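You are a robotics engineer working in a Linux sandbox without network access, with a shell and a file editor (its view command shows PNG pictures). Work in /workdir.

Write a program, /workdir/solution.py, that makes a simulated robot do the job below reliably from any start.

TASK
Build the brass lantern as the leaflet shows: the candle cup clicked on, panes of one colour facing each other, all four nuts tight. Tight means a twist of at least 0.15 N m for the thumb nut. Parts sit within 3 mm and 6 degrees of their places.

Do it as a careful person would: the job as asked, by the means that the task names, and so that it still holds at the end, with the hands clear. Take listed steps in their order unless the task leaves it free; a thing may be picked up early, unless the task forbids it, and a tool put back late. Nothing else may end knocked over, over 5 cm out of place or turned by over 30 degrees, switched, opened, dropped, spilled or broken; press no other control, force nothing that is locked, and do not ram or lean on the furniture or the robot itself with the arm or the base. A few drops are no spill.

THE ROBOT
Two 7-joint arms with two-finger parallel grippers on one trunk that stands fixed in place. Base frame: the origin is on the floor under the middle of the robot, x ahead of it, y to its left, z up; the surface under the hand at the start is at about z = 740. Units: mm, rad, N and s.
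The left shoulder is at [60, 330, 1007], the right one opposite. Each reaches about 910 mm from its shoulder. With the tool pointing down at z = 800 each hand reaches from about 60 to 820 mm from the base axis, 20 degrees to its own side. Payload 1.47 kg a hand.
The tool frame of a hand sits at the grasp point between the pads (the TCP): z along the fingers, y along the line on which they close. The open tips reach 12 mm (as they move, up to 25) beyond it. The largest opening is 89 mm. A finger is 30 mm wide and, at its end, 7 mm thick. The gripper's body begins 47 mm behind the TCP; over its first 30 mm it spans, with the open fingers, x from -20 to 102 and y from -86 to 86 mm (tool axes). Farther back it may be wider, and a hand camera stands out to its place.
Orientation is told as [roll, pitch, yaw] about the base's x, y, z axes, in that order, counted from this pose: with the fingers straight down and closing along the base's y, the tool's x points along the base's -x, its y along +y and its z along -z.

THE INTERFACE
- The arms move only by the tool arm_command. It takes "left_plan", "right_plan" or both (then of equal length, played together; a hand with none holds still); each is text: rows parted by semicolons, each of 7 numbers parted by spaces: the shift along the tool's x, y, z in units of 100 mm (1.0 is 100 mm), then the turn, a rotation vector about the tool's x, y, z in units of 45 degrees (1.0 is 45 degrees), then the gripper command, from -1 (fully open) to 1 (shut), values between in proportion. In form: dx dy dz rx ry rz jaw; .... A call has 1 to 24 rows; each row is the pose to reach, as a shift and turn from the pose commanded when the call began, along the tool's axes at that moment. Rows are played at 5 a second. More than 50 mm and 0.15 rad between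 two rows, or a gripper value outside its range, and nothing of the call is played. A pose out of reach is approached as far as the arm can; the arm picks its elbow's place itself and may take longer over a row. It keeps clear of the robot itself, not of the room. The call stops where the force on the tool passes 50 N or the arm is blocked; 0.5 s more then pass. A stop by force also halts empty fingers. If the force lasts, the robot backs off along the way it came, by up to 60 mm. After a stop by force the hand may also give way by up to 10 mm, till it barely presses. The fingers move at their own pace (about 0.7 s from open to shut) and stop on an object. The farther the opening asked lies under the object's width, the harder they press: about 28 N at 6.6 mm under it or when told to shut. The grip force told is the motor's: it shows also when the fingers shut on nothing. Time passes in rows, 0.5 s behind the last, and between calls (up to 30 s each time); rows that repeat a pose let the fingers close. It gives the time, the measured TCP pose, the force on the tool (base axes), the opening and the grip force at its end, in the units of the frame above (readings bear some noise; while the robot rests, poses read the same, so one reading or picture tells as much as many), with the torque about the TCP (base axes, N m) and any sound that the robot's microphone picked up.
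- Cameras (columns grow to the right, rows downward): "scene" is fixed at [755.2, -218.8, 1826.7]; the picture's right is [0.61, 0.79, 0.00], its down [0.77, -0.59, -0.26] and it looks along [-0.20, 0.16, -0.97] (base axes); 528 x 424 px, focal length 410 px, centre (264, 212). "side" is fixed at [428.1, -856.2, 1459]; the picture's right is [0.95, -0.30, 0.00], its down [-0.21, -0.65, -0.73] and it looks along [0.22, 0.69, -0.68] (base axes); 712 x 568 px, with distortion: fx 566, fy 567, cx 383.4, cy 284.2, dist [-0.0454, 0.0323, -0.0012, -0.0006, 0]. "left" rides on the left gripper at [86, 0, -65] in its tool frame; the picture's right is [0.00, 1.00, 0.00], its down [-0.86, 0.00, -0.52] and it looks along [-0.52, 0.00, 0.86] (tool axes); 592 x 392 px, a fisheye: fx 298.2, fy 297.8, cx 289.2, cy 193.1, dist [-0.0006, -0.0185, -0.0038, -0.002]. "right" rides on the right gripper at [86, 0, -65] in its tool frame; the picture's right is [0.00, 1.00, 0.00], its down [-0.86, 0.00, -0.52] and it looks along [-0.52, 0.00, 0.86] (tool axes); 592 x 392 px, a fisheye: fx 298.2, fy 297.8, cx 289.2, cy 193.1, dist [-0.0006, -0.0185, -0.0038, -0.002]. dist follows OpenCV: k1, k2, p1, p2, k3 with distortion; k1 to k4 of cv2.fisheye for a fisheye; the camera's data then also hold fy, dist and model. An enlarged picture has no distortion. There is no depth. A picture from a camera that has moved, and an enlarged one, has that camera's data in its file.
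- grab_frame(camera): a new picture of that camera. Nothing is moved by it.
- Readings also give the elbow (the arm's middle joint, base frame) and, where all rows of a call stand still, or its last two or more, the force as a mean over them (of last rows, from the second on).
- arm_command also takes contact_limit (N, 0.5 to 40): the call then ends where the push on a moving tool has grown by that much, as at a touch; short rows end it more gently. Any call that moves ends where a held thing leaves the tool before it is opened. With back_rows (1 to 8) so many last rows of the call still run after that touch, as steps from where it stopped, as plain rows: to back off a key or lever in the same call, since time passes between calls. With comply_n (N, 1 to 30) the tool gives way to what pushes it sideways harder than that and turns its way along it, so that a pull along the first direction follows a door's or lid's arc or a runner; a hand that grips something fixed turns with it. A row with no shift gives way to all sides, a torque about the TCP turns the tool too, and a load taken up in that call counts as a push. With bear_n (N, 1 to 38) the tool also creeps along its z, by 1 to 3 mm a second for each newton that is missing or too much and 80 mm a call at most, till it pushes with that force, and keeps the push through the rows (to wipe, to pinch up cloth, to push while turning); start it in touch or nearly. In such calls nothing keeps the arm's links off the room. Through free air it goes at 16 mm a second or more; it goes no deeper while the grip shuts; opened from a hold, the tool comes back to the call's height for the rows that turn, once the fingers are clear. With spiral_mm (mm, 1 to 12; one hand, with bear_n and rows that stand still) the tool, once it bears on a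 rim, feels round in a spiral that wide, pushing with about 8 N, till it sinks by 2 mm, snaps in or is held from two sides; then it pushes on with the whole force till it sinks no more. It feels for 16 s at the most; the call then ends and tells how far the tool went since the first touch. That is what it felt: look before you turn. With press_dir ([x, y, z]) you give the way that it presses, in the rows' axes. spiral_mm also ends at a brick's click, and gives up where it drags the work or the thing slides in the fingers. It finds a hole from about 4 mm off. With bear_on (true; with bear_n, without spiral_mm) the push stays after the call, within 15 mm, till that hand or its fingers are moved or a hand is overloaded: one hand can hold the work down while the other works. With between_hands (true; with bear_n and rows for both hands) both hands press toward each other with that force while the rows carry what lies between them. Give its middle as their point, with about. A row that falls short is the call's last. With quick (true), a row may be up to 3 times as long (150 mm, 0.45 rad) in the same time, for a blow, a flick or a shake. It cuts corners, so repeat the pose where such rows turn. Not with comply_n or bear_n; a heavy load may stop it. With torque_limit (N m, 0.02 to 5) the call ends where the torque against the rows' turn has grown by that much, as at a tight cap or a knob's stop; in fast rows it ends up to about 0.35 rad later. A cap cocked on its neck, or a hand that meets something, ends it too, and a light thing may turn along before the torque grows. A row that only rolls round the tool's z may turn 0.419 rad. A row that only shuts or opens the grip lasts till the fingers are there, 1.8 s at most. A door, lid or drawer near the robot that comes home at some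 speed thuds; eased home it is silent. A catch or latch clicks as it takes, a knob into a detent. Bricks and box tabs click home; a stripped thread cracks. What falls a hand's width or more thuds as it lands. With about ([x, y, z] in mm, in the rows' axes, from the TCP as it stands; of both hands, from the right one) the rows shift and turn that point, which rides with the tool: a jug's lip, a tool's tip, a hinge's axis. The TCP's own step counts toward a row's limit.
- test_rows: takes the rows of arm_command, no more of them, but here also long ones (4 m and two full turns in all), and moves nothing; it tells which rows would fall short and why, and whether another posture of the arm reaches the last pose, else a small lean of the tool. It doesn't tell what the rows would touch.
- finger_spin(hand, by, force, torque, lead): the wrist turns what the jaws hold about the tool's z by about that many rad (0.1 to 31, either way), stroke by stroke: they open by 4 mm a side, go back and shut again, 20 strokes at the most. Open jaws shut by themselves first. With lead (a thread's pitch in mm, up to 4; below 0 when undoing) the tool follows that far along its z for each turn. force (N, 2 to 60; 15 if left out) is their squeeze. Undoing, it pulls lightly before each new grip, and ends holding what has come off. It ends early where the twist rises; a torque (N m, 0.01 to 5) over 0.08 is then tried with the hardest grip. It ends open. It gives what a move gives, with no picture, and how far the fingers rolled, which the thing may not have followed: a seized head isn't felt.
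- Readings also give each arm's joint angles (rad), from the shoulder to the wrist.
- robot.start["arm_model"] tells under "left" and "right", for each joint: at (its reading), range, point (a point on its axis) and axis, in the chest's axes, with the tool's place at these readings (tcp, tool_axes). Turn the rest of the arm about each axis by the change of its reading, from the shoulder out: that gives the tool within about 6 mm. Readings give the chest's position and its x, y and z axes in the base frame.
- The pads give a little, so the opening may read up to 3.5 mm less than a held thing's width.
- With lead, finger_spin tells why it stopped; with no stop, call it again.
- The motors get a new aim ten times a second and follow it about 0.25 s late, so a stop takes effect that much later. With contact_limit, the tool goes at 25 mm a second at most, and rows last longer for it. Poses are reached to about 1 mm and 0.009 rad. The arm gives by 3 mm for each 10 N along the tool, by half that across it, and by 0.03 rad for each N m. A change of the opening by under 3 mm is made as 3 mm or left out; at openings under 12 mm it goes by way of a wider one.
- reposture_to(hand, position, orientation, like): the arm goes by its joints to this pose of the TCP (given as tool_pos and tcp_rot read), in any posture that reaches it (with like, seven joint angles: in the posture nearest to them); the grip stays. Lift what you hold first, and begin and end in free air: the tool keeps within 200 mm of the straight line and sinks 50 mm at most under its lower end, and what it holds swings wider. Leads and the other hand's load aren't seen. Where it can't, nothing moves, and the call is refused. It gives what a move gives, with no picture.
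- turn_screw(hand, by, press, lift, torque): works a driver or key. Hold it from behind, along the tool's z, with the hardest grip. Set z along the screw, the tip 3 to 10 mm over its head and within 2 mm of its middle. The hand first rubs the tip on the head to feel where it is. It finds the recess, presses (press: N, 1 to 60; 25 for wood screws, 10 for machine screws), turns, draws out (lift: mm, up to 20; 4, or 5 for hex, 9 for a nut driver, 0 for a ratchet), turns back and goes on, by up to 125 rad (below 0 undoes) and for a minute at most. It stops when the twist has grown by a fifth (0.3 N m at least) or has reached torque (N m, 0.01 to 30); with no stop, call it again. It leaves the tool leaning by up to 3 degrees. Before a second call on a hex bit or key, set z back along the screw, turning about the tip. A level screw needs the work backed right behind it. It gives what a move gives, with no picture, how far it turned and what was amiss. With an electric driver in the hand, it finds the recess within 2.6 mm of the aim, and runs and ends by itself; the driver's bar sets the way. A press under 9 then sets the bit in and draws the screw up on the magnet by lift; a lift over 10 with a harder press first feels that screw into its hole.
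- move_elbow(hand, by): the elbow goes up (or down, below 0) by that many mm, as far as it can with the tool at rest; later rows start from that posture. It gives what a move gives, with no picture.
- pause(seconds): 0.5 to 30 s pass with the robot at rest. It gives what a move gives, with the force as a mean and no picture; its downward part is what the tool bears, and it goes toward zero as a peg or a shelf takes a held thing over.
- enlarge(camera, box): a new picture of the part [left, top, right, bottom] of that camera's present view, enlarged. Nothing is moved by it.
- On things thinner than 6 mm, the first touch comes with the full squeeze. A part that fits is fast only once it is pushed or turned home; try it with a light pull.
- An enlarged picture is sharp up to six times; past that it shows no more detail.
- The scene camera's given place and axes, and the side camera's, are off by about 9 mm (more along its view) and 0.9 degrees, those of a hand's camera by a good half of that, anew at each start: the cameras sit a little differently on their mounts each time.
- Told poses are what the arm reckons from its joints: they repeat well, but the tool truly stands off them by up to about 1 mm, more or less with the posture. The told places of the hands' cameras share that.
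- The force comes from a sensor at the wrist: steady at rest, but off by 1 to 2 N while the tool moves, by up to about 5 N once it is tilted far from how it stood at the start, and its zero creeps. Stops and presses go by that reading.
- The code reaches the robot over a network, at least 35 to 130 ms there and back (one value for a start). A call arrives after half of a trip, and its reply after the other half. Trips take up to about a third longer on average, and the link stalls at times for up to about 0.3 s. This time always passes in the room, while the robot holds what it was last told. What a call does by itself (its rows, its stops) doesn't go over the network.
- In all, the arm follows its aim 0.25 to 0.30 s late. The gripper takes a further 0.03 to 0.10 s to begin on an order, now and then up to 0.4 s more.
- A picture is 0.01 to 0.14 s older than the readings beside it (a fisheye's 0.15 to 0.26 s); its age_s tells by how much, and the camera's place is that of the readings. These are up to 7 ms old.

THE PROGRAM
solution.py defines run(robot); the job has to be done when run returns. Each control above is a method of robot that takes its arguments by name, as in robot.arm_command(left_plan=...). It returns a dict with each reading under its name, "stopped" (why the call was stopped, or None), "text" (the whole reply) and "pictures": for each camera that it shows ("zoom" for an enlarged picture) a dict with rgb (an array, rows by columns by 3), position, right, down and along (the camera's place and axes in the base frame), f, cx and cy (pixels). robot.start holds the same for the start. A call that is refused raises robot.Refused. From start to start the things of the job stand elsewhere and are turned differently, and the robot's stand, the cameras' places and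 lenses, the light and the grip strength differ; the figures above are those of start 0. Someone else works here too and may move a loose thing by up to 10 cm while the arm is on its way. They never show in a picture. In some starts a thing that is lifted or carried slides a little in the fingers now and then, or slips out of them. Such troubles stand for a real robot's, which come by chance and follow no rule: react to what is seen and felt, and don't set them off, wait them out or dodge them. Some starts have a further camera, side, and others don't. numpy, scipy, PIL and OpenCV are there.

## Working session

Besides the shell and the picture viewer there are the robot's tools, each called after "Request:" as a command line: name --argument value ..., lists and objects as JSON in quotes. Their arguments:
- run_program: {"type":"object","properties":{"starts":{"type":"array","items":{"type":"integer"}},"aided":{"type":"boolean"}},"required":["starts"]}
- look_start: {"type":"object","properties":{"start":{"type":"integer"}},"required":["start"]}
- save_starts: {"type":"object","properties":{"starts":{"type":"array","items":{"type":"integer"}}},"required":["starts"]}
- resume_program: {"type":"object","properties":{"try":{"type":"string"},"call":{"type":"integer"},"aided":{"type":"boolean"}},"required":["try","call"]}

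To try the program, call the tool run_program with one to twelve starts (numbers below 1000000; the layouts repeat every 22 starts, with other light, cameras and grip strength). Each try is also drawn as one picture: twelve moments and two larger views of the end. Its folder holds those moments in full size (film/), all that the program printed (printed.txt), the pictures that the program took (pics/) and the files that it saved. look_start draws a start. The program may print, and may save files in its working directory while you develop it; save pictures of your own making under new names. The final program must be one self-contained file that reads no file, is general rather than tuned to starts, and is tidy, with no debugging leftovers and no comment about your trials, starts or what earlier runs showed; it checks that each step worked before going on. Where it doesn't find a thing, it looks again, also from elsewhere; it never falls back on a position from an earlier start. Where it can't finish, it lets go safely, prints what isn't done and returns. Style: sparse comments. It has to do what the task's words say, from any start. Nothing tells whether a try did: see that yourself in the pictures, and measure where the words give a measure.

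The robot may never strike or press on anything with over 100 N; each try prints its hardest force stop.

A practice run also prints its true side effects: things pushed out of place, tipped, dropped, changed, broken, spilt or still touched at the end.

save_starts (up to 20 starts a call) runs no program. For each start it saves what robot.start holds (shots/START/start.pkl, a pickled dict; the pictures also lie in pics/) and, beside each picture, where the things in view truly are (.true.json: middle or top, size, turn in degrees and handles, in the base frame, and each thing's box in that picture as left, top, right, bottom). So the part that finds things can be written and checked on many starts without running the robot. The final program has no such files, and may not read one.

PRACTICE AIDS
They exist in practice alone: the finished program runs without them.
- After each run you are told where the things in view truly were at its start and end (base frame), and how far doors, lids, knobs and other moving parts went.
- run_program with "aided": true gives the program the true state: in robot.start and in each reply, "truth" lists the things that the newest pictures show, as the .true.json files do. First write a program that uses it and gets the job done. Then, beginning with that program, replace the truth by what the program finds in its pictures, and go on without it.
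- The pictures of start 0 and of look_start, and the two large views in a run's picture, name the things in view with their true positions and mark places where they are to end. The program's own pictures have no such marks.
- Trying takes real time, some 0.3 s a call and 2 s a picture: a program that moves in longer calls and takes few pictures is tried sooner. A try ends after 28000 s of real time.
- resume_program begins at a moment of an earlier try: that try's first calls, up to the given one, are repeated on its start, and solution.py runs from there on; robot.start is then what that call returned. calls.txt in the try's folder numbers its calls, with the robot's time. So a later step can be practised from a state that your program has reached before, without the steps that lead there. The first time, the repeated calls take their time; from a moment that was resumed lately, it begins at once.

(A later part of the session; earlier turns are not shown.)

```bash
cd /workdir; cat src/d_fit.py src/e_hand.py
```

```text
# ---------------------------------------------------------------- pictures

LENS_TILT = 31.2 * DEG
LENS = frame((86, 0, -65), np.array([[0, 1, 0], [-np.cos(LENS_TILT), 0, -np.sin(LENS_TILT)],
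                                     [-np.sin(LENS_TILT), 0, np.cos(LENS_TILT)]]).T)


def told_pose(picture):
    return rigid(frame(picture["position"], np.array([picture["right"], picture["down"], picture["along"]]).T))


class View:
    """A hand camera's picture; lens is the camera's told pose on the tool, mount its true one relative to that."""

    def __init__(self, picture, lens, mount, opening=89.0, table=None):
        self.rgb = np.ascontiguousarray(picture["rgb"])
        self.focal = np.array([picture["f"], picture.get("fy", picture["f"])])
        self.centre = np.array([picture["cx"], picture["cy"]]) - 0.5
        self.dist = picture["dist"] if picture.get("model") == "fisheye" else None
        self.told = told_pose(picture)
        self.tool, self.pose = self.told @ inv(lens), self.told @ mount
        self.table, self.fingers = table, [(finger_shape(round(opening)), self.tool)]
        self.maps = {}

    @property
    def eye(self):
        return self.pose[:3, 3]

    def bend(self, angle):
        return 1 + angle ** 2 * np.polyval(self.dist[::-1], angle ** 2)

    def project(self, points):
        v = (points - self.eye) @ self.pose[:3, :3]
        if self.dist is None:
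            return v[..., :2] / np.maximum(v[..., 2:], 1e-3) * self.focal + self.centre
        r = np.hypot(v[..., :1], v[..., 1:2]) + 1e-9
        angle = np.minimum(np.arctan2(r, v[..., 2:]), 1.4)
        return v[..., :2] / r * angle * self.bend(angle) * self.focal + self.centre

    def rays(self, pixels):
        """Directions in the camera's axes."""
        x = (pixels - self.centre) / self.focal
        if self.dist is None:
            return unit(np.c_[x, np.ones(len(x))])
        angle = r = norm(x, axis=1, keepdims=True)
        for _ in range(10):
            angle = r / self.bend(angle)
        return np.c_[unit(x) * np.sin(angle), np.cos(angle)]

    def inside(self, pixels, margin=3):
        within = ((pixels > margin) & (pixels < np.array(self.rgb.shape[1::-1]) - 1 - margin)).all(-1)
        return within if self.dist is None else within & (norm(pixels - self.centre, axis=-1) < 0.97 * self.focal[0])

    def silhouette(self, shape, pose):
        mask = np.zeros(self.rgb.shape[:2], np.uint8)
        for _, _, corners in shape.solids:
            cv2.fillConvexPoly(mask, cv2.convexHull(self.project(apply(pose, corners)).round().astype(np.int32)), 1)
        return cv2.dilate(mask, np.ones((5, 5), np.uint8)) > 0

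    def image(self, level):
        if level not in self.maps:
            self.maps[level] = (cv2.pyrDown(self.image(level - 1)) if level
                                else cv2.GaussianBlur(self.rgb.astype(np.float32), (0, 0), 0.7))
        return self.maps[level]

    def grain(self, level):
        """Edge direction per pixel, as a doubled angle whose length saturates with contrast."""
        if ("grain", level) not in self.maps:
            gx, gy = (cv2.Sobel(self.image(level), cv2.CV_32F, *d, scale=1 / 8) for d in ((1, 0), (0, 1)))
            xx, xy, yy = (gx * gx).sum(2), (gx * gy).sum(2), (gy * gy).sum(2)
            field = np.dstack([xx - yy, 2 * xy]) / (xx + yy + 60)[..., None]
            self.maps["grain", level] = cv2.GaussianBlur(field, (0, 0), 0.6)
        return self.maps["grain", level]

    def ignoring(self, shape, pose):
        """A copy of the view in which the shape's edges count for nothing."""
        view, pixels = copy(self), Edges(self, shape, pose, most=5000).pixels
        view.maps = {("grain", level): self.grain(level).copy() for level in range(5)}
        for level, pixel in product(range(5), pixels):
            cv2.circle(view.maps["grain", level], (pixel / 2 ** level).round().astype(int), 1 + (level == 0), 0, -1)
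        return view


def lookup(image, pixels):
    flat = pixels.astype(np.float32).reshape(len(pixels), -1, 2)
    values = cv2.remap(image, flat, None, cv2.INTER_LINEAR, borderMode=cv2.BORDER_REPLICATE)
    return values.reshape(pixels.shape[:-1] + image.shape[2:])


class Edges:
    """The edge points of a shape that a view shows, and how they move when the shape does."""

    def __init__(self, view, shape, pose, others=(), most=400):
        self.view = view
        eye = apply(inv(pose), view.eye)
        sight = eye - shape.points
        left, right = (sight * shape.left).sum(1) > 0, (sight * shape.right).sum(1) > 0
        index = np.flatnonzero(np.where(shape.smooth, left ^ right, left | right))
        points = apply(pose, shape.points[index])
        pixels = view.project(points)
        step = view.project(points + 0.1 * shape.tangents[index] @ pose[:3, :3].T) - pixels
        keep = np.flatnonzero(view.inside(pixels))
        length = np.cumsum(norm(step[keep], axis=1))
        if len(keep):
            stride = max(length[-1] / most, np.percentile(np.diff(length, prepend=0), 80))
            keep = keep[np.diff(length // stride, prepend=-1) > 0]
        keep = keep[~shape.hides(eye, shape.points[index[keep]])]
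        self.whole = len(keep)
        ray = apply(pose, shape.middle) - view.eye
        for other, where in [*view.fingers, *others]:
            offset = apply(where, other.middle) - view.eye
            if len(keep) and norm(np.cross(offset, unit(ray))) < other.radius + shape.radius:
                back = inv(where)
                keep = keep[~other.hides(apply(back, view.eye), apply(back, points[keep]))]
        self.index, self.points, self.pixels = index[keep], points[keep], pixels[keep]
        self.along = unit(step[keep])
        self.across = self.along[:, ::-1] * [1, -1]
        self.rate = np.stack([view.project(self.points + 0.1 * a) - self.pixels for a in (X, Y, Z)], 2) / 0.1
        self.scale = np.median(norm(self.rate, axis=(1, 2))) / 2 ** 0.5 if len(keep) else 1.0

    def motion(self, pivot):
        """Pixel shift per step along, and per turn about, the axes of the pivot frame."""
        swing = np.cross((self.points - pivot[:3, 3])[:, None], self.rate)
        return np.concatenate([self.rate @ pivot[:3, :3], swing @ pivot[:3, :3]], 2)

    def level(self, blur):
        return int(np.clip(np.round(np.log2(blur * self.scale)), 0, 4))

    def agreement(self, blur, pixels=None):
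        level = self.level(blur)
        field = lookup(self.view.grain(level), (self.pixels[None] if pixels is None else pixels) / 2 ** level)
        nx, ny = self.across.T
        return field[..., 0] * (nx * nx - ny * ny) + field[..., 1] * (2 * nx * ny)

    def offsets(self, reach):
        """Signed pixel distances to the likeliest edge across each point, and a trust in each."""
        level = self.level(reach / 4)
        size = 2 ** level
        reach = max(reach * self.scale / size, 1.5)
        steps = np.arange(-np.ceil(reach) - 2, np.ceil(reach) + 2.1, 0.5)
        grid = (self.pixels[:, None, None] / size + steps[:, None, None] * self.across[:, None, None]
                + np.array([-1.5, 0, 1.5])[:, None] * self.along[:, None, None])
        profile = lookup(self.view.image(level), grid).mean(2)
        slope = norm(profile[:, 2:] - profile[:, :-2], axis=2)
        before, middle, after = slope[:, :-2], slope[:, 1:-1], slope[:, 2:]
        steps = steps[2:-2]
        trust = middle ** 2 / (middle ** 2 + 36) * ((middle >= before) & (middle > after))
        merit = trust * middle ** 0.25 * np.exp(-(steps / reach) ** 2)
        best = np.arange(len(merit)), merit.argmax(1)
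        fine = 0.25 * (after[best] - before[best]) / np.maximum(2 * middle[best] - before[best] - after[best], 1e-6)
        return (steps[best[1]] + np.clip(fine, -0.5, 0.5)) * size, trust[best]


class Fit:
    """Fits a shape's pose to views. spread: the prior's deviations along and about the pivot's axes."""

    def __init__(self, shape, pose, views, others, spread, pivot=None):
        self.shape, self.views, self.others = shape, views, others
        self.spread = np.array(spread, float) * [1, 1, 1, DEG, DEG, DEG]
        self.pivot = frame(apply(pose, shape.middle)) if pivot is None else pivot
        self.first, self.step = pose, np.zeros(6)
        self.score = 0.0

    @property
    def pose(self):
        return self.pivot @ frame(self.step[:3], rot(self.step[3:])) @ inv(self.pivot) @ self.first

    def edges(self, most):
        found = [Edges(view, self.shape, self.pose, self.others, most) for view in self.views]
        pivot = self.pivot @ shift(*self.step[:3])
        return [(e, e.motion(pivot)) for e in found if len(e.index) > 5]

    def search(self, blur, count=1200):
        """Random search over the prior's range, narrowing round the best few."""
        edges = self.edges(160)
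        if not edges:
            return self
        width = np.minimum(2.5 * self.spread, 1e3)
        fine = np.minimum(self.spread, blur * np.r_[1, 1, 1, [1.5 / self.shape.radius] * 3])
        tries = RANDOM.uniform(-1, 1, (count, 6)) * width - self.step
        tries[0] = 0
        for blur, width in ((blur, fine), (blur / 2, fine / 2), (blur / 3, fine / 4), (blur / 4, fine)):
            score = sum(e.agreement(blur, e.pixels + (m @ tries.T).transpose(2, 0, 1)).sum(1) for e, m in edges)
            score /= sum(len(e.index) for e, _ in edges)
            score -= 0.003 * (((self.step + tries) / (self.spread + 1e-9)) ** 2).sum(1)
            best = tries[np.argsort(-score)[:12]]
            tries = np.vstack([best, np.repeat(best, 24, 0) + RANDOM.normal(size=(288, 6)) * width])
        self.step, self.score = self.step + best[0], score.max()
        return self

    def refine(self, reaches=(1.5, 1.0, 0.6, 0.4)):
        for reach in reaches:
            rows, misses, trusts = [], [], []
            for e, motion in self.edges(500):
                offset, trust = e.offsets(reach)
                noise = 0.4 + 0.25 * reach * e.scale
                rows.append((e.across[:, :, None] * motion).sum(1) * self.spread / noise)
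                misses.append(offset / noise)
                trusts.append(trust)
            if not rows:
                self.score = 0.0
                return self
            rows, misses, trusts = np.vstack(rows), np.concatenate(misses), np.concatenate(trusts)
            now, change = self.step / (self.spread + 1e-12), np.zeros(6)
            for _ in range(6):
                weight = 0.25 * trusts / (1 + (misses - rows @ change) ** 2 / 2) ** 2
                normal = rows.T @ (rows * weight[:, None]) + np.eye(6)
                change = np.linalg.solve(normal, rows.T @ (weight * misses) - now)
            self.step = self.step + change * self.spread
            self.doubt = np.sqrt(np.diag(inv(normal))) * self.spread
        edges = [e for e, _ in self.edges(500)]
        enough = max(sum(len(e.index) for e in edges), 0.4 * sum(e.whole for e in edges), 30)
        self.score = sum(e.agreement(0.3).sum() for e in edges) / enough
        return self


# ---------------------------------------------------------------- hands

DOWN = np.diag([1.0, -1.0, -1.0])
WIDEST = 88.9
SHORT = "it fell short"


def tool_pose(p, swing, lean=(0, 0, 0)):
    """Fingers down and the camera towards the heading swing, then leant by a level rotation vector."""
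    return frame(p, rot(lean) @ rot(Z * swing) @ DOWN)


def swing_and_lean(T, near):
    lean = between(-Z, T[:3, 2])
    return near + wrap(heading(rot(-lean) @ T[:3, 0]) - near), lean


class Mishap(Exception):
    """Something that a new look and another try may put right; part is a thing whose place is in doubt."""

    def __init__(self, text, part=None):
        super().__init__(text)
        self.part = part


class NoWay(Mishap):
    """No grasp takes the part from where it is to where it is wanted."""


class Hand:
    def __init__(self, robot, name, readings):
        self.robot, self.name, self.readings = robot, name, readings
        self.side = 1 if name == "left" else -1
        self.shoulder = np.array(readings["chest position"]) + robot.start["arm_model"][name]["point"][0]
        self.camera = robot.start["pictures"][name]
        self.lenses = [inv(self.pose) @ told_pose(self.camera)]
        self.mount, self.table = np.eye(4), None
        self.width, self.load, self.grasp, self.tare = WIDEST, None, None, 0.0
        self.aim, self.drift, self.role = self.pose, 1.0, "working"

    def call(self, control, **arguments):
        try:
            reply = getattr(self.robot, control)(**arguments)
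        except self.robot.Refused as refusal:
            raise Mishap(f"a call was refused: {refusal}") from refusal
        self.readings.update(reply)
        return reply

    def read(self, what):
        return np.array(self.readings[f"{self.name}_{what}"], float)

    @property
    def pose(self):
        R = Rotation.from_euler("xyz", self.read("tcp_rot")).as_matrix() @ np.diag([-1.0, 1, -1])
        return frame(self.read("tool_pos"), R)

    @property
    def opening(self):
        return float(self.read("opening"))

    @property
    def lens(self):
        return rigid(np.mean(self.lenses, 0))

    @property
    def in_hand(self):
        return inv(self.grasp.pose)

    def wound(self, outward):
        """Whether a joint is on its way to its stop, or would be if the arm reached outward."""
        base, lean, upper, _, forearm, bend, _ = self.read("joint angles")
        return max(abs(base) - 0.4, abs(upper) - 0.4, abs(forearm)) > 1.8 or bend < -0.3 or (
            outward and lean < 0 and abs(upper) > 0.45)

    def bearing(self, T):
        return heading(T[:3, 3] - self.shoulder)

    def posture(self, T):
        """With the elbow up: the reach to spare in mm, the wrist's bend and roll, and the forearm's twist."""
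        z = T[..., :3, 2]
        forearm = flange = T[..., :3, 3] - 247 * z - self.shoulder
        for _ in range(3):
            out = unit(forearm - dot(forearm, z)[..., None] * z)
            wrist = flange - 76 * out
            reach, way = norm(wrist, axis=-1, keepdims=True), unit(wrist)
            drop = np.arccos(np.minimum((351 ** 2 + reach ** 2 - 298 ** 2) / (702 * reach), 1)) + 12.75 * DEG
            forearm = np.cos(drop) * way - np.sin(drop) * unit(Z - way * way[..., 2:])
        roll = np.arctan2(dot(out, T[..., :3, 1]), dot(out, T[..., :3, 0]))
        bend = dot(forearm, z)
        twist = dot(unit(z - bend[..., None] * forearm), unit(forearm * forearm[..., 2:] - Z))
        return 649 - reach[..., 0], np.arccos(np.clip(bend, -1, 1)), roll, np.arccos(np.clip(twist, -1, 1))

    def strain(self, T):
        """How awkward a pose is; infinite if the arm can't take it."""
        spare, bend, roll, twist = self.posture(T)
        lean = np.arccos(np.clip(-T[..., 2, 2], -1, 1))
        cost = (lean ** 2 + 0.3 * (np.maximum(40 - spare, 0) / 30) ** 2 + 2 * np.maximum(0.45 - bend, 0)
                + 0.02 * roll ** 2 + 0.3 * np.maximum(abs(roll) - 2, 0) + 0.5 * np.maximum(twist - 1.1, 0))
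        possible = (spare > 5) & (abs(roll) < 2.55) & (abs(bend - 1.2) < 1) & (twist < 1.6) & (lean < 1.4)
        return np.where(possible, cost, np.inf)

    def within_reach(self, T):
        for _ in range(40):
            if self.posture(T)[0] > 8:
                break
            T = frame(5 * unit((self.shoulder - T[:3, 3]) * [1, 1, 0])) @ T
        return T

    def path(self, goals, stride, sweep, start=None):
        """Poses through the goals; the wrist never rolls across its end stop."""
        last = self.aim if start is None else start
        _, _, _, _, forearm, _, wrist = self.read("joint angles")
        roll = self.posture(last)[2] if start is not None or abs(forearm) > 1.2 else self.side * wrist
        swing, lean = swing_and_lean(last, self.bearing(last) + roll)
        poses = []
        for goal in goals:
            to_swing, to_lean = swing_and_lean(goal, self.bearing(goal) + self.posture(goal)[2])
            way = goal[:3, 3] - last[:3, 3]
            count = int(1.25 * max(norm(way) / stride, (abs(to_swing - swing) + norm(to_lean - lean)) / sweep)) + 1
            for t in np.arange(1, count + 1) / count:
                t -= 0.25 * np.sin(2 * np.pi * t) / (2 * np.pi)
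                poses.append(tool_pose(last[:3, 3] + way * t, swing + (to_swing - swing) * t, lean + (to_lean - lean) * t))
            last, swing, lean = goal, to_swing, to_lean
        return poses

    def rows(self, poses):
        steps = [inv(self.aim) @ T for T in poses]
        jaw = np.clip(1 - 2 * self.width / WIDEST, -1, 1)
        text = ";".join(" ".join(f"{v:.5f}" for v in (*s[:3, 3] / 100, *rotvec(s) / (np.pi / 4), jaw)) for s in steps)
        return {self.name + "_plan": text}

    def play(self, poses, **options):
        stopped = self.call("arm_command", **self.rows(poses), **options)["stopped"]
        miss = inv(poses[-1]) @ self.pose
        if not stopped and norm(miss[:3, 3]) + 100 * norm(rotvec(miss)) > 8 + norm(self.read("force")):
            stopped = SHORT
        self.aim, self.drift = (self.pose, 1.0) if stopped else (poses[-1], self.drift)
        return stopped

    def settle(self):
        """Rows count from the commanded pose, which is never told; at rest in free air the measured one shows it."""
        miss = inv(self.aim) @ self.pose
        self.aim = self.aim @ frame(self.drift * miss[:3, 3], rot(self.drift * rotvec(miss)))
        self.drift = max(self.drift / (1 + self.drift), 0.25)

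    def move(self, *goals, stride=45, sweep=0.14, still=1, **options):
        """Goes through the goals; tells why it was stopped, if it was."""
        poses = self.path(goals, stride, sweep)
        poses += poses[-1:] * still
        for part in np.array_split(np.array(poses), -(-len(poses) // 24)):
            stopped = self.play(part, **options)
            if stopped:
                return stopped
        if still:
            self.settle()
        return None

    def grip(self, width):
        self.width = width
        self.play([self.aim])
        return self.opening

    def act(self, control, **arguments):
        """A control that moves this hand by itself."""
        reply = self.call(control, hand=self.name, **arguments)
        self.aim, self.drift = self.pose, 1.0
        return reply

    def unwind(self):
        """Takes up the plainest posture, high over the hand's own side of the table."""
        for bearing in (0.25, 0.6):
            position = self.shoulder + rot(Z * self.side * bearing) @ (560, 0, 45)
            with suppress(Mishap):
                return self.act("reposture_to", position=position.tolist(), like=[-bearing, 0.3, 0, 2.2, 0, 1.4, 0],
                                orientation=[0, 0, wrap(self.side * bearing + np.pi)])["stopped"]
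        return None

    def outlook(self, T):
        """The view from a tool pose, for its geometry only."""
        right, down, along, position = (T @ LENS)[:3].T
        return View(dict(self.camera, position=position, right=right, down=down, along=along), LENS, self.mount)

    def picture(self, points=None, margin=8):
        """The camera's whole view, or an enlarged one of the given points."""
        if points is None:
            picture = self.call("grab_frame", camera=self.name)["pictures"][self.name]
        else:
            pixels = self.outlook(self.pose).project(np.asarray(points))
            size = np.array(self.camera["rgb"].shape[1::-1])
            low, high = np.clip(pixels.min(0) - margin, 0, size - 60), np.clip(pixels.max(0) + margin, 60, size)
            grow = np.maximum(60 - (high - low), 0) / 2
            box = [int(v) for v in (*np.maximum(low - grow, 0), *np.minimum(high + grow, size))]
            picture = self.call("enlarge", camera=self.name, box=box)["pictures"]["zoom"]
        self.lenses.append(inv(self.pose) @ told_pose(picture))
        return View(picture, self.lens, self.mount, self.opening, self.table)


def calibrate(views, lens):
    """The camera's mount, from the open fingers' outline and from features that the views have in common."""
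    mean = copy(views[0])
    mean.rgb = np.mean([view.rgb for view in views], 0).astype(np.uint8)
    mean.pose, mean.fingers, mean.maps = lens, [], {}
    fingers = Fit(finger_outline(), np.eye(4), [mean], [], (6, 5, 7, 0.6, 0.6, 0.6), frame()).search(5, 4000).search(2).refine()
    seen, told = (inv(lens) @ fingers.pose)[:3, 3], inv(lens)[:3, 3]

    sift = cv2.SIFT_create(contrastThreshold=0.02, enable_precise_upscale=True)
    features, pairs = [], []
    for view in views:
        keys, looks = sift.detectAndCompute(cv2.cvtColor(view.rgb, cv2.COLOR_RGB2GRAY), None)
        features.append((np.array([key.pt for key in keys]), looks))
    for i, (pixels, looks) in enumerate(features):
        for j, (pixels2, looks2) in enumerate(features[:i]):
            matches = [(a.queryIdx, a.trainIdx) for a, b in cv2.BFMatcher().knnMatch(looks, looks2, k=2)
                       if a.distance < 0.8 * b.distance]
            a, b = np.array(matches, int).reshape(-1, 2).T
            moved = norm(pixels[a] - pixels2[b], axis=1) > 4
            pairs.append((i, j, views[i].rays(pixels[a[moved]]), views[j].rays(pixels2[b[moved]])))

    def misses(x):
        poses = [view.told @ frame(x[:3] + d[:3], rot(x[3:6] + d[3:])) for view, d in zip(views, x[6:].reshape(-1, 6))]
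        out = []
        for i, j, a, b in pairs:
            a, b, base = a @ poses[i][:3, :3].T, b @ poses[j][:3, :3].T, poses[j][:3, 3] - poses[i][:3, 3]
            one, two = np.cross(base, a), np.cross(base, b)
            out.append(300 * (one * b).sum(1) / np.sqrt((one ** 2 + two ** 2).sum(1)))
        return np.concatenate(out)

    def cost(x, noise):
        miss = misses(x) / noise
        held = (x[:3] + rot(x[3:6]) @ seen - told) / 0.2 * (fingers.score > 0.6)
        return np.r_[np.sign(miss) * np.sqrt(np.log1p(miss ** 2)), x / prior, held]

    prior = np.r_[5, 5, 5, 0.01, 0.01, 0.01, np.tile([0.5, 0.5, 0.5, 0.001, 0.001, 0.001], len(views))]
    x = np.zeros(len(prior))
    for noise in (5, 1.5, 0.6):
        x = least_squares(cost, x, x_scale=prior, args=(noise,), max_nfev=15).x
    mount = frame(x[:3], rot(x[3:6]))
    mean.pose = lens @ mount
    fingers = Fit(finger_outline(), np.eye(4), [mean], [], (1, 1, 1, 0.05, 0.05, 0.05), frame()).search(1).refine()
    return inv(lens) @ inv(fingers.pose) @ lens @ mount if fingers.score > 0.6 else mount
```

```bash
cd /workdir; cat src/f_find.py
```

```text
# ---------------------------------------------------------------- finding things

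# How each kind can rest: (tilt, the turn about the vertical after which it looks the same), in degrees.
RESTS = {
    "foot": [(0, 90)], "lantern": [(0, 360)], "roof": [(0, 90)],
    "cup": [(0, 0), (180, 0), (90, 360)], "candle": [(0, 0), (90, 360)], "post": [(0, 90), (90, 180)],
    "panel": [(0, 180), (90, 180)], "pane": [(0, 180), (90, 180)], "nut": [(0, 0), (180, 0), (90, 360), (143.6, 360)],
}
ROUND, SHEETS, TRAYS = ("cup", "candle", "nut"), ("panel", "pane"), ("board", "rack")
WORK_AREA = np.array([(440, -720), (900, 580)], float)


class Part:
    """A loose part is propped if it leans on others. One in the lantern has a seat, in the foot's frame,
    and stands by rise over it; the cup and the nuts are home only once they are fast."""

    def __init__(self, kind, colour, pose=np.eye(4), shape=None):
        self.kind, self.colour, self.pose, self.shape = kind, colour, pose, shape or SHAPES[kind]
        self.score, self.propped, self.seat, self.rise, self.fast = 0.0, False, None, 0.0, False

    def at(self, pose):
        return Part(self.kind, self.colour, pose, self.shape)

    @property
    def middle(self):
        return apply(self.pose, self.shape.middle)

    @property
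    def corners(self):
        return apply(self.pose, self.shape.corners)

    @property
    def feet(self):
        """The corners that it can rest on."""
        return apply(self.pose, self.shape.feet)

    @property
    def home(self):
        return self.seat is not None and self.rise == 0 and (self.fast or self.kind not in ("cup", "nut"))

    @property
    def flipped(self):
        return self.pose @ frame(self.shape.middle) @ turn(X, np.pi) @ frame(-self.shape.middle)

    @property
    def gripped(self):
        """The pose once the fingers have shut: a sheet that leans in its slot straightens."""
        leans = self.kind in SHEETS and self.pose[2, 2] > 0.985 and not self.propped
        return upright(self.pose, 7) if leans else self.pose

    @property
    def twins(self):
        """The poses that describe the part equally well; sheets and posts have no top end of their own."""
        return [T for T in (self.pose, self.flipped) if T[2, 2] > -0.5] if self.kind in (*SHEETS, "post") else [self.pose]

    def distance(self, points):
        return self.shape.distance(apply(inv(self.pose), points))

    def tint(self, views, others):
        """The share of the part's rim that has its colour in the views."""
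        shares = []
        for view in views:
            points = Edges(view, self.shape, self.pose, [(part.shape, part.pose) for part in others]).points
            if len(points) > 5:
                rgb = lookup(view.image(0), view.project(points + 2.5 * unit(self.middle - points)))
                shares += list(colours(rgb, view.table)[self.colour])
        return np.mean(shares or [0])

    def spill(self, views, others):
        """The share of a band round the part's outline that has its colour too, other parts aside."""
        shares = []
        for view in views:
            gap = cv2.distanceTransform(1 - view.silhouette(self.shape, self.pose).astype(np.uint8), cv2.DIST_L2, 5)
            band = abs(gap * norm(view.eye - self.middle) / view.focal[0] - 2.5) < 1.5
            for other in others:
                if other.colour == self.colour and norm(other.middle - self.middle) < other.shape.radius + 60:
                    band &= ~view.silhouette(other.shape, other.pose)
            shares += list(colours(view.image(0)[band], view.table)[self.colour])
        return np.mean(shares or [0])

    def fit(self, views, others, spread, pivot=None):
        """A fit to the views; spread is along and about the pivot's axes, upright ones if none is given."""
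        if pivot is None:
            pivot = frame(self.middle) @ turn(Z, heading(self.pose[:3, 0]))
        spread = np.array(spread, float)
        if self.kind in ROUND:
            spread[3:][abs(self.pose[:3, 2] @ pivot[:3, :3]) > 0.9] = 0
        hiding = [(part.shape, part.pose) for part in others if part is not self]
        return Fit(self.shape, self.pose, views, hiding, spread, pivot)


def resting(part, tilt, yaw):
    """The pose that has the part's middle over the origin and its lowest point at height 0."""
    T = turn(Z, yaw * DEG) @ turn(X, tilt * DEG) @ shift(*-part.shape.middle)
    return shift(z=-apply(T, part.shape.feet)[:, 2].min()) @ T


def rests(part):
    if part.kind in TRAYS:
        return [resting(part, 0, yaw) for yaw in range(-20, 21, 2)]
    step = min(400 / part.shape.radius, 24)
    return [resting(part, tilt, yaw) for tilt, period in RESTS[part.kind] for yaw in np.arange(0, period or 1, step)]


def table_colour(views):
    grid = np.mgrid[500:820:8, -600:500:8, TABLE:TABLE + 1].reshape(3, -1).T
    pixels = [view.project(grid) for view in views]
    seen = np.vstack([lookup(view.image(0), p[view.inside(p)]) for view, p in zip(views, pixels)])
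    seen = seen[np.argsort((seen[:, 0] + 8) / (seen[:, 1] + 8))]
    return np.median(seen[len(seen) // 20:len(seen) // 3], 0)


def colours(rgb, table):
    """Which pixels have which colour, judged against the table's own."""
    r, g, b = np.moveaxis(np.log((rgb + 8) / (table + 8)), -1, 0)
    warm, red = r - b, r - g
    return {
        "brass": (warm > 1.08) & (red < 0.27 + 0.22 * warm) & (red > 0.12 + 0.17 * warm),
        "orange": (warm > 0.8) & (red > 0.3 + 0.21 * warm) & (r > -0.05),
        "dark": (warm > 0.5) & (red > 0.2 + 0.27 * warm) & (r < -0.1),
        "white": (warm > 0.25) & (warm < 0.68) & (red < 0.08 + 0.5 * warm) & (r > 0.1),
        "blue": (warm < 0.55) & (red > 0.09 + 0.5 * warm),
        "wood": (warm > 0.68) & (warm < 1.08) & (red < 0.2 + 0.3 * warm),
        "table": (abs(warm) < 0.17) & (abs(red - 0.5 * warm) < 0.07),
    }


class Survey:
    """For each point of a grid over the table, the share of the views that show each colour there."""
    STEP, RISE = 3, 6

    def __init__(self, views, area):
        self.views = views
        (x0, y0), (x1, y1) = area
        self.grid = np.moveaxis(np.mgrid[x0:x1:self.STEP, y0:y1:self.STEP], 0, -1)
        self.layers, self.labels = {}, []
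        for view in views:
            masks = colours(view.image(0), view.table)
            self.names = list(masks)
            label = np.select(list(masks.values()), range(2, len(masks) + 2), 1).astype(np.uint8)
            label[~view.inside(np.moveaxis(np.indices(label.shape)[::-1], 0, -1))] = 0
            label[view.silhouette(*view.fingers[0])] = 0
            self.labels.append(label)

    def level(self, z):
        return max(round((z - TABLE - 2) / self.RISE), 0)

    def share(self, colour, level):
        if level not in self.layers:
            points = np.dstack([self.grid, np.full(self.grid.shape[:2], TABLE + 2 + level * self.RISE)])
            seen = np.array([cv2.remap(label, view.project(points).astype(np.float32), None, cv2.INTER_NEAREST)
                             for view, label in zip(self.views, self.labels)])
            count = np.float32(0.7) + (seen > 0).sum(0, np.float32)
            self.layers[level] = {name: (seen == i + 2).sum(0, np.float32) / count for i, name in enumerate(self.names)}
        return self.layers[level][colour]

    def covered(self, parts, margin):
        """The cells of the grid that lie under or near the parts."""
        mask = np.zeros(self.grid.shape[:2], np.uint8)
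        for part in parts:
            mask |= self.cells(part.corners)
        return cv2.distanceTransform(1 - mask, cv2.DIST_L2, 5) <= margin / self.STEP

    def table_outline(self):
        """The corners of the table, as far as the views show it."""
        top = cv2.morphologyEx((self.share("table", 0) > 0.5).astype(np.uint8), cv2.MORPH_OPEN, np.ones((5, 5), np.uint8))
        return cv2.convexHull(self.grid[top > 0].astype(np.float32))[:, 0]

    def cells(self, outline):
        mask = np.zeros(self.grid.shape[:2], np.uint8)
        cells = np.round((outline[:, :2] - self.grid[0, 0]) / self.STEP).astype(np.int32)
        return cv2.fillConvexPoly(mask, cv2.convexHull(cells[:, ::-1].copy()), 1)

    def table_top(self, outline, parts):
        """Places on the table, and how far each is from its edge and from things that are no part of the job."""
        top = (self.share("table", 0) > 0.3) | self.covered(parts, 30)
        top = cv2.morphologyEx(top.astype(np.uint8), cv2.MORPH_CLOSE, np.ones((9, 9), np.uint8))
        margins = cv2.distanceTransform(np.pad(top * self.cells(outline), 1), cv2.DIST_L2, 5)[1:-1:2, 1:-1:2] * self.STEP
        places = self.grid[::2, ::2][margins > 0]
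        return np.c_[places, np.full(len(places), TABLE)], margins[margins > 0]

    def match(self, shape, shares, pose):
        """How well the colour fills the part's outline, and stops there, at each place of the grid."""
        points = apply(pose, shape.points[np.linspace(0, len(shape.points) - 1, 61).astype(int)])
        outward = points - apply(pose, shape.middle)
        total = 0
        for weight, probes in ((1, points - 2.5 * unit(outward)), (-0.7, points + 7 * unit(outward * [1, 1, 0]))):
            for probe in probes:
                cells = -np.round(probe[:2] / self.STEP).astype(int)
                total = total + weight * np.roll(shares(self.level(probe[2])), cells, (0, 1))
        return total / len(points)

    def find(self, sample, count, known, outline):
        """Sightings of parts like the sample that are not among the known ones, till so many are sure."""
        poses = [shift(z=TABLE if sample.kind in TRAYS else TABLE + 5) @ pose for pose in rests(sample)]
        free = ~self.covered([part for part in known if part.colour == sample.colour], 5)
        shares = lru_cache(lambda level: self.share(sample.colour, level) * free)
        matches = np.array([self.match(sample.shape, shares, pose) for pose in poses])
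        best = matches.max(0) * free * self.cells(outline) * np.interp(self.grid[..., 0], (810, 920), (1, 0.4))
        found = []
        for _ in range(count + 12):
            cell = np.unravel_index(best.argmax(), best.shape)
            if best[cell] < 0.06 or sum(part.score > 0.38 + 0.5 * best[cell] for part in found) >= count:
                break
            near = norm(self.grid - self.grid[cell], axis=2)
            scores, places = matches[:, near < 10], self.grid[near < 10]
            guesses = [sample.at(shift(*places[scores[i].argmax()]) @ poses[i])
                       for i in np.argsort(-scores.max(1))[:None if sample.kind in ROUND else 4]]
            part = self.confirm(guesses, known + found)
            if part:
                part.score += 0.5 * best[cell]
                found.append(part)
                best[self.covered([part], 6)] = 0
            best[near < 18] = 0
        return sorted(found, key=lambda part: -part.score)

    def unexplained(self, colour, known):
        """The shares of a colour at all levels, leaving out what the known parts show or hide."""
        rest = copy(self)
        rest.layers, rest.labels = {}, [label.copy() for label in self.labels]
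        for (view, label), part in product(zip(self.views, rest.labels), known):
            if part.kind not in TRAYS:
                label[view.silhouette(part.shape, part.pose) & ((label != self.names.index(colour) + 2) | (part.colour == colour))] = 0
        return np.dstack([rest.share(colour, level) for level in range(self.level(TABLE + 230))])

    def tumbled(self, sample, hints, known, outline):
        """Parts like the sample in any pose, as when one leans on others; hints are parts found at rest."""
        volume, spacing = self.unexplained(sample.colour, known), np.array([self.STEP, self.STEP, self.RISE])
        origin, shape = np.r_[self.grid[0, 0], TABLE + 2], sample.shape
        points = shape.points[np.linspace(0, len(shape.points) - 1, 61).astype(int)] - shape.middle
        probes = np.vstack([points - 2.5 * unit(points), points + 7 * unit(points)])

        def match(places, turns):
            at = places[:, None] + probes @ turns.transpose(0, 2, 1)
            shares = map_coordinates(volume, np.moveaxis((at - origin) / spacing, -1, 0), order=1, mode="nearest")
            return shares @ np.repeat((1, -0.7), 61) / 61 - 0.03 * np.maximum(TABLE - 1 - at[:, :61, 2].min(1), 0)

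        peaks = gaussian_filter(np.maximum(volume - 0.4, 0), shape.radius / 4 / spacing) * self.cells(outline)[..., None]
        guesses = [hint.pose for hint in hints]
        for _ in range(4):
            place = origin + spacing * np.unravel_index(peaks.argmax(), peaks.shape)
            peaks[norm(self.grid - place[:2], axis=2) < shape.radius + 10] = 0
            if len(self.showing(place)) > 2:
                guesses += [T @ shift(*-shape.middle) for T in swarm(match, place, shape.radius)]
        found, lean = [], min(250 / shape.radius, 8)
        for guess in map(sample.at, guesses):
            views = self.showing(guess.middle)
            fit = guess.fit(views, known, (3, 3, 3, lean, lean, lean), guess.pose @ frame(shape.middle))
            part = sample.at(fit.search(2.5, 600).refine((2.5, 1.5, 1)).pose)
            part.score = fit.score + 0.5 * match(part.middle[None], part.pose[None, :3, :3])[0] - 0.06
            part.score, part.propped = part.score - 0.03 * max(sunk(part, known) - 2.5, 0), True
            if fit.score > 0.25 and len(views) > 2:
                found.append(part)
        return found

    def showing(self, point, within=np.inf):
        """The nearest views that have the point in them."""
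        views = [view for view in self.views if view.inside(view.project(point), 15) and norm(view.eye - point) < within]
        return sorted(views, key=lambda view: norm(view.eye - point))[:5]

    def confirm(self, guesses, known):
        guesses = [guess for guess in guesses if not any(overlap(guess, part) for part in known)]
        if not guesses:
            return None
        part = likeliest(guesses, self.showing(guesses[0].middle), known, (2.5, 1.5, 1))
        return part if part.score > 0.2 else None


def swarm(match, place, radius, groups=8, size=300):
    """Well matching poses near a place; the groups narrow down apart, so that look-alike poses survive."""
    turns = Rotation.from_quat(RANDOM.normal(size=(groups * size, 4)))
    places = place + RANDOM.normal(size=(groups * size, 3)) * radius / 5
    for width in np.geomspace(radius / 6, 0.6, 14):
        order = np.argsort(-match(places, turns.as_matrix()).reshape(groups, size))
        parents = np.repeat(order[:, :size // 30] + size * np.arange(groups)[:, None], 30)
        noise = RANDOM.normal(size=(len(parents), 6)) * width
        noise[::30] = 0
        places, turns = places[parents] + noise[:, :3], Rotation.from_rotvec(noise[:, 3:] * 2 / radius) * turns[parents]
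    return [frame(p, R) for p, R in zip(places[::size], turns.as_matrix()[::size])]


def ground(points, known):
    """The height of the table, or of the board or rack on it, under each point."""
    level = np.array(points) * [1, 1, 0] + [0, 0, TABLE + 4]
    height = np.full(len(level), TABLE)
    for tray in known:
        if tray.kind in TRAYS:
            size = tray.shape.corners.max(0)[:2]
            height[(abs(apply(inv(tray.pose), level)[:, :2]) < size).all(1)] = BOARD
    return height


def sunk(part, known):
    return (ground(part.feet, known) - part.feet[:, 2]).max() if part.kind not in TRAYS else 0


def likeliest(guesses, views, known, reaches):
    """Sets each guess on the ground and fits it; one that lies across an edge may lean."""
    fits = []
    for guess in guesses:
        heights = ground(guess.feet, known) if guess.kind not in TRAYS else np.array([TABLE])
        across = np.ptp(heights) > 0
        if not across or abs(sunk(guess, known)) > 2.5:
            guess.pose = shift(z=heights.mean() - guess.feet[:, 2].min()) @ guess.pose
        lean = 220 / guess.shape.radius if across else 2.5 if guess.kind in SHEETS else 1
        turned = min(200 / guess.shape.radius, 8)
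        fits.append(guess.fit(views, known, (3, 3, 3 if across else 1, lean, lean, turned)).search(reaches[0], 400))
    parts = []
    for fit in sorted(fits, key=lambda fit: -fit.score)[:4]:
        part = guesses[0].at(fit.refine(reaches).pose)
        if part.kind in TRAYS:
            part.pose = shift(*part.pose[:2, 3], TABLE) @ turn(Z, heading(part.pose[:3, 0]))
        free = not any(overlap(part, other) for other in known)
        part.score = free * (fit.score - 0.03 * max(abs(sunk(part, known)) - 2.5, 0))
        parts.append(part)
    return max(parts, key=lambda part: part.score)


def overlap(a, b):
    if b.kind == "board" and a.kind in ("nut", "cup"):
        return norm(apply(inv(b.pose), a.middle)[:2] - RING) < 16
    if norm(a.middle - b.middle) > a.shape.radius + b.shape.radius or (a.kind in TRAYS) != (b.kind in TRAYS):
        return False
    points = a.middle + 0.7 * (apply(a.pose, a.shape.points[::5]) - a.middle)
    return (b.distance(points) < (-1 if b.kind == "foot" else 1)).mean() > 0.15


STOCK = {("board", "wood"): 1, ("rack", "wood"): 1, ("foot", "brass"): 1, ("roof", "brass"): 1, ("post", "dark"): 4,
         ("candle", "white"): 1, ("pane", "blue"): 2, ("pane", "orange"): 2, ("panel", "brass"): 4,
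         ("cup", "brass"): 1, ("nut", "brass"): 4}
LOOKALIKES = ("cup", "nut")
```

```bash
cd /workdir; cat src/g_plan.py
```

```text
# ---------------------------------------------------------------- planning

# A way to grip a part: the place between the fingers, with z towards the wrist and y the closing direction; the
# width there; the turns about z and y; how far the fingertips reach past the place, and stand aside of it; a cost.
Hold = namedtuple("Hold", "place width step pitches reaches asides cost")
Grasp = namedtuple("Grasp", "pose width opening")
ANY = (*range(-160, 161, 10), -5, 5)
ON_END = turn(X, np.pi / 2)
ON_FACE = [turn(X, side * np.pi / 2) @ shift(z=1.5) for side in (1, -1)]


def sheet_holds(height, depth):
    """By the faces at the top, by the faces at an end, and with the pads' corners across the edges where it lies flat."""
    return ([Hold(shift(z=height - depth), 3, 180, ANY, (depth, depth - 6), (0, 7, -7), 0)]
            + [Hold(shift(x, 0, height - depth), 3, 180, (0, 10, -10, 20, -20), (depth, depth - 6), (0,), 0.25) for x in (-13, 13)]
            + [Hold(shift(x, 0, height / 2), 3, 180, range(0, 360, 15), (4,), (0,), 0.6) for x in (-34, 34)]
            + [Hold(shift(x, 0, height / 2) @ face, height, 180, (20, -20, 32, -32), (0,), (15, -15), 0.5 + abs(x) / 100)
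               for x in (-35, -22, 0, 22, 35) for face in ON_FACE])


HOLDS = {
    "cup": [Hold(shift(z=19), 27, 15, ANY, (7, 4), (0, 7, -7), 0),
            Hold(shift(z=5), 38, 15, range(0, 360, 15), (6, 2), (0, 7, -7), 0.8)],
    "candle": [Hold(shift(z=46), 21, 15, ANY, (12, 7, 3), (0, 7, -7), 0),
               *(Hold(shift(z=z), 21, 15, range(0, 360, 15), (7, 3), (0, 7, -7), 1) for z in (12, 28))],
    "post": [Hold(shift(z=96), 18, 90, ANY, (14, 7, 2), (0, 7, -7), 0),
             *(Hold(shift(z=z), 18, 90, range(0, 360, 15), (6, 0), (0, 7, -7), 1) for z in (55, 75))],
    "panel": sheet_holds(36, 9), "pane": sheet_holds(72, 12),
    "roof": [Hold(shift(z=58), 24, 15, (0, 5, -5, 10, -10, 20, -20), (9,), (0,), 0)],
    "nut": [Hold(shift(z=18), 24.8, 15, ANY, (9, 6, 3), (0, 3.5, -3.5, 7, -7), 0),
            Hold(shift(z=16.5) @ ON_END, 33, 180, range(0, 360, 10), (7, 4), (0, 7, -7), 1)],
}


@lru_cache(maxsize=None)
def grasps(kind):
    """Tool poses in the part's own frame, with the widths, openings and costs that go with them."""
    poses, facts = [], []
    for hold in HOLDS[kind]:
        arounds = np.array([hold.place @ tool_pose((0, 0, 0), angle * DEG) for angle in range(0, 360, hold.step)])
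        for pitch, reach, aside in product(hold.pitches, hold.reaches, hold.asides):
            turned = arounds @ turn(Y, pitch * DEG) @ shift(aside, 0, reach - tip_depth(hold.width))
            fits = gripper_shape(round(hold.width + 2)).distance(apply(inv(turned[0]), SHAPES[kind].points)).min() > 0
            if fits and (abs(pitch) >= 30 or not aside or hold.cost):
                for room, cramped in ((30, 0), (16, 0.2), (8, 0.45)) if hold.width < 5 else ((16, 0), (8, 0.25)):
                    cost = hold.cost + 0.03 * (hold.reaches[0] - reach) + 0.015 * abs(aside) + cramped
                    poses.append(turned)
                    facts += [(hold.width, round(max(hold.width + room, 13)), cost)] * len(turned)
    return np.vstack(poses), *np.array(facts).T


def released(width, opening):
    return round(min(opening, width + 16))


def alike(kind, pose):
    """The poses in which the part is just as well placed."""
    step = 15 if kind in ROUND else 180 if kind in SHEETS else 90
    return [pose @ turn(Z, angle * DEG) for angle in range(0, 360, step)]


def clearance(shape, pose, parts):
    """Roughly the gap between a shape and the parts; the ground may come a little nearer."""
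    points = apply(pose, shape.hull)
    gap = points[:, 2].min() - TABLE + 1.5
    for part in parts:
        near = points[norm(points - part.middle, axis=1) < part.shape.radius + 30]
        if len(near) and near[:, 2].min() < part.corners[:, 2].max() + 40:
            theirs = apply(inv(pose) @ part.pose, part.shape.hull)
            gap = min(gap, min(part.distance(near).min(), shape.distance(theirs).min()) + 1.5 * (part.kind in TRAYS))
    return gap


def approach_room(opening, pose, parts):
    """The least gap that the open gripper has on its way in."""
    room = np.inf
    for back in np.linspace(0, HOVER, 5):
        if room > 1.5:
            room = min(room, clearance(gripper_shape(round(opening)), pose @ shift(z=-back), parts))
    return room


def lowest(poses, widths):
    """The height of the gripper's lowest point at each pose."""
    heights = np.zeros(len(poses))
    for width in np.unique(widths):
        corners = gripper_shape(round(width)).corners
        heights[widths == width] = (poses[widths == width, 2, :3] @ corners[ConvexHull(corners).vertices].T).min(1)
    return heights + poses[:, 2, 3]


def plan(hand, part, targets, rises, parts, allowed=None, extra=0.0, tries=0):
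    """The easiest (cost, grasp, target) that takes the part to one of the targets, or None.

    rises: the heights over the target at which the hand has to be able to hold it.
    allowed tells which grasps may be used, extra is each target's own cost.
    After failed tries it asks for more room and adds a random cost, so as to go another way."""
    held, others, targets = hand.load is part, [other for other in parts if other is not part], np.array(targets)
    poses, widths, openings, costs = (np.array([v]) for v in (*hand.grasp, 0.0)) if held else grasps(part.kind)
    picks = part.gripped @ poses
    usable = allowed(poses) if allowed else np.ones(len(poses), bool)
    if not held:
        usable &= (abs(picks[:, 2, 1]) < 0.8) & (lowest(picks, widths) > ground(part.corners, parts).min() + 1)
        costs = costs + np.maximum.reduce([hand.strain(T) for T in (picks, picks @ shift(z=-HOVER), shift(z=LIFT) @ picks)])
    index = np.flatnonzero(usable & np.isfinite(costs))
    totals = np.full((len(targets), len(index)), np.inf)
    floors = ground(targets[:, :3, 3], parts)
    for batch in np.array_split(np.arange(len(targets)), totals.size // 40000 + 1):
        places = targets[batch, None] @ poses[index]
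        k, j = np.nonzero((abs(places[..., 2, 1]) < 0.2) & (places[..., 2, 2] < -0.15))
        strains = np.maximum.reduce([hand.strain(shift(z=rise) @ places[k, j]) for rise in (0, *rises)])
        totals[batch[k], j] = np.where(lowest(places[k, j], widths[index[j]]) > floors[batch[k]] + 1, strains, np.inf)
    totals += costs[index] + np.reshape(extra, (-1, 1)) + 0.15 * tries * RANDOM.random(len(index))

    @lru_cache(maxsize=None)
    def room_to_pick(i):
        room = 10 if held else approach_room(openings[i], picks[i], parts)
        if held or room < 2.5:
            return room
        skimming = max(1.7 - 0.2 * tries, 0) * (part.kind in SHEETS and widths[i] > 5)
        return min(room, clearance(gripper_shape(round(widths[i])), picks[i], others) + 1 - skimming)

    @lru_cache(maxsize=None)
    def hidden(i):
        eye = (picks[i] @ shift(z=-HOVER) @ LENS)[:3, 3]
        points = apply(part.pose, part.shape.points[::len(part.shape.points) // 40])
        return np.any([other.shape.hides(*(apply(inv(other.pose), p) for p in (eye, points))) for other in others
                       if norm(other.middle - part.middle) < 200] + [np.zeros(len(points))], 0).mean()

    best, checks = None, 0
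    for flat in np.argsort(totals, axis=None):
        k, j = np.unravel_index(flat, totals.shape)
        i = index[j]
        if not totals[k, j] < (best[0] if best else np.inf) or checks + room_to_pick.cache_info().currsize > 900:
            break
        room, shape = room_to_pick(i), gripper_shape(released(widths[i], openings[i]))
        for rise in (0, 25):
            if room >= 2.5:
                room, checks = min(room, clearance(shape, shift(z=rise) @ targets[k] @ poses[i], others)), checks + 1
        if room >= 2.5:
            cost = totals[k, j] + 0.1 * (1 + tries) * max(5 - room, 0) + 1.5 * max(hidden(i) - 0.3, 0) * (not held)
            if not best or cost < best[0]:
                best = cost, Grasp(poses[i], widths[i], round(openings[i])), targets[k]
    return best


def pushes(hands, part, parts, bold):
    """The level pushes (hand, first pose, step, strain) for which the shut fingers and the part have room.

    Along the rack's lanes its holders only guide the part; a bold push counts on that anywhere, also at the lantern."""
    others, fingers = [other for other in parts if other is not part], gripper_shape(0)
    points = apply(part.pose, part.shape.hull) - part.middle
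    axis = heading(part.pose[:3, 0 if part.kind in SHEETS else 2])
    upstanding = [other for other in others if other.kind not in TRAYS]
    light = [other for other in upstanding if other.kind != "foot" and other.seat is None]
    ways = [(rot(Z * (axis + angle * DEG)) @ X, light if bold else others) for angle in np.arange(0, 360, 22.5)]
    ways += [(sign * rack.pose[:3, 1], upstanding) for rack in others for sign in (1, -1)
             if rack.kind == "rack" and ground(part.corners, [rack]).max() > TABLE]
    for way, obstacles in ways:
        way = unit(way * [1, 1, 0])
        snug = min(clearance(part.shape, shift(z=1) @ part.pose, obstacles), 1) - 1.5
        steps = list(takewhile(lambda step: clearance(part.shape, frame(step + Z) @ part.pose, obstacles) > snug,
                               np.outer(np.arange(10, 241, 10), way)))[1::2]
        lane = points[abs(points @ np.cross(Z, way)) < 16]
        rear = (lane @ way).min()
        for hand, quarter, lean, depth in product(hands, range(4), (0, 25), (-10, -3, 1)) if steps else ():
            tips = part.middle + (rear - (21, 14)[quarter % 2]) * way
            tips[2] = max(tips[2] + lane[lane @ way < rear + 4, 2].min() + depth, ground([tips], parts)[0] - 1)
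            first = tool_pose(tips, heading(way) + quarter * np.pi / 2,
                              lean * DEG * np.cross(rot(Z * hand.bearing(frame(tips))) @ X, Z)) @ shift(z=-tip_depth(0))
            first = shift(z=tips[2] - apply(first, fingers.corners)[:, 2].min()) @ first
            if np.isfinite(hand.strain(first)) and clearance(fingers, shift(z=2.5) @ first, parts) > 2.5:
                for step in takewhile(lambda step: clearance(fingers, frame(step + 2.5 * Z) @ first, others) > 2.5, steps):
                    yield hand, first, step, hand.strain(first) + hand.strain(frame(step) @ first) + 0.2 * max(depth, -4)


def meetings(giver, taker, site):
    """Tool poses for a hand that holds a sheet, which turn one of its long edges to the other hand; the best first."""
    part, poses, offers = giver.load, [], []
    places = np.array([(site[0] + x, site[1] + y, TABLE + z) for x in (0, 60, 120) for y in range(-180, 181, 45)
                       for z in range(90, 251, 40)])
    for flip in (np.eye(4), inv(part.pose) @ part.flipped):
        grasp = inv(flip) @ giver.grasp.pose
        up, across = unit(Z - grasp[:3, 2]), unit(-Z - grasp[:3, 2]) * giver.side
        for yaw, tilt in product((0, 20, -20), (0, 10, -10)) if abs(grasp[2, 2]) < 0.9 else ():
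            R = rot(Z * yaw * DEG) @ rot(X * tilt * DEG) @ np.array([np.cross(across, up), across, up])
            sheets = np.array([frame(place, R) @ frame(-part.shape.middle) for place in places])
            poses.append(sheets @ grasp)
            offers.append([sheets @ tool_pose(2.5 * part.shape.middle, swing) for swing in (0, np.pi)])
    if not poses:
        return []
    costs = giver.strain(np.array(poses)) + taker.strain(np.array(offers)).min(1)
    costs += (places[:, 2] - TABLE) / 150 + np.maximum(170 - norm(places[:, :2] - site, axis=1), 0) / 60
    return np.vstack(poses)[np.argsort(costs, axis=None)[:np.isfinite(costs).sum()]]


def viewpoint(at, swing, raised, distance=320):
    """The tool pose whose camera looks at a place on the table."""
    T = tool_pose((0, 0, 0), swing * DEG) @ turn(Y, raised * DEG)
    camera = T @ LENS
    return frame(np.array([*at[:2], TABLE]) - distance * camera[:3, 2] - camera[:3, 3], T[:3, :3])


def lookouts(hand, foot):
    """Tool poses on the hand's own side from which its camera sees the lantern and what is held over it."""
    scene = apply(foot, [(x, y, z) for x, y in 1.3 * RODS for z in (0, 230)])
    found = []
    for around, roll, aside, up in product(range(70, 121, 10), range(-90, 91, 15), (-25, 0, 25), (0, 12)):
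        back = rot(Z * hand.side * around * DEG) @ rot(-Y * 36 * DEG)
        camera = frame(foot[:3, 3] + 130 * Z + 420 * back[:, 0], back @ np.array([Y, -Z, -X]).T)
        T = camera @ turn(Z, roll * DEG) @ turn(Y, aside * DEG) @ turn(X, -up * DEG) @ inv(LENS)
        view = hand.outlook(T)
        pixels = view.project(scene)
        if view.inside(pixels, 5).all() and pixels[:, 1].max() < 280 and norm((T - foot)[:2, 3]) > 260:
            found.append(T)
    return np.array(found)


HOVER, LIFT = 55, 35
VIEWPOINTS = {
    "right": [((640, -300), -100, 10), ((660, -480), -20, 22), ((690, -330), 0, 35), ((640, -380), 90, 10),
              ((660, -140), 30, 28), ((650, -30), -60, 15)],
    "left": [((640, 280), 100, 10), ((660, 380), 10, 22), ((690, 250), 0, 35), ((640, 280), -90, 10),
             ((660, 60), -30, 28)],
}
```

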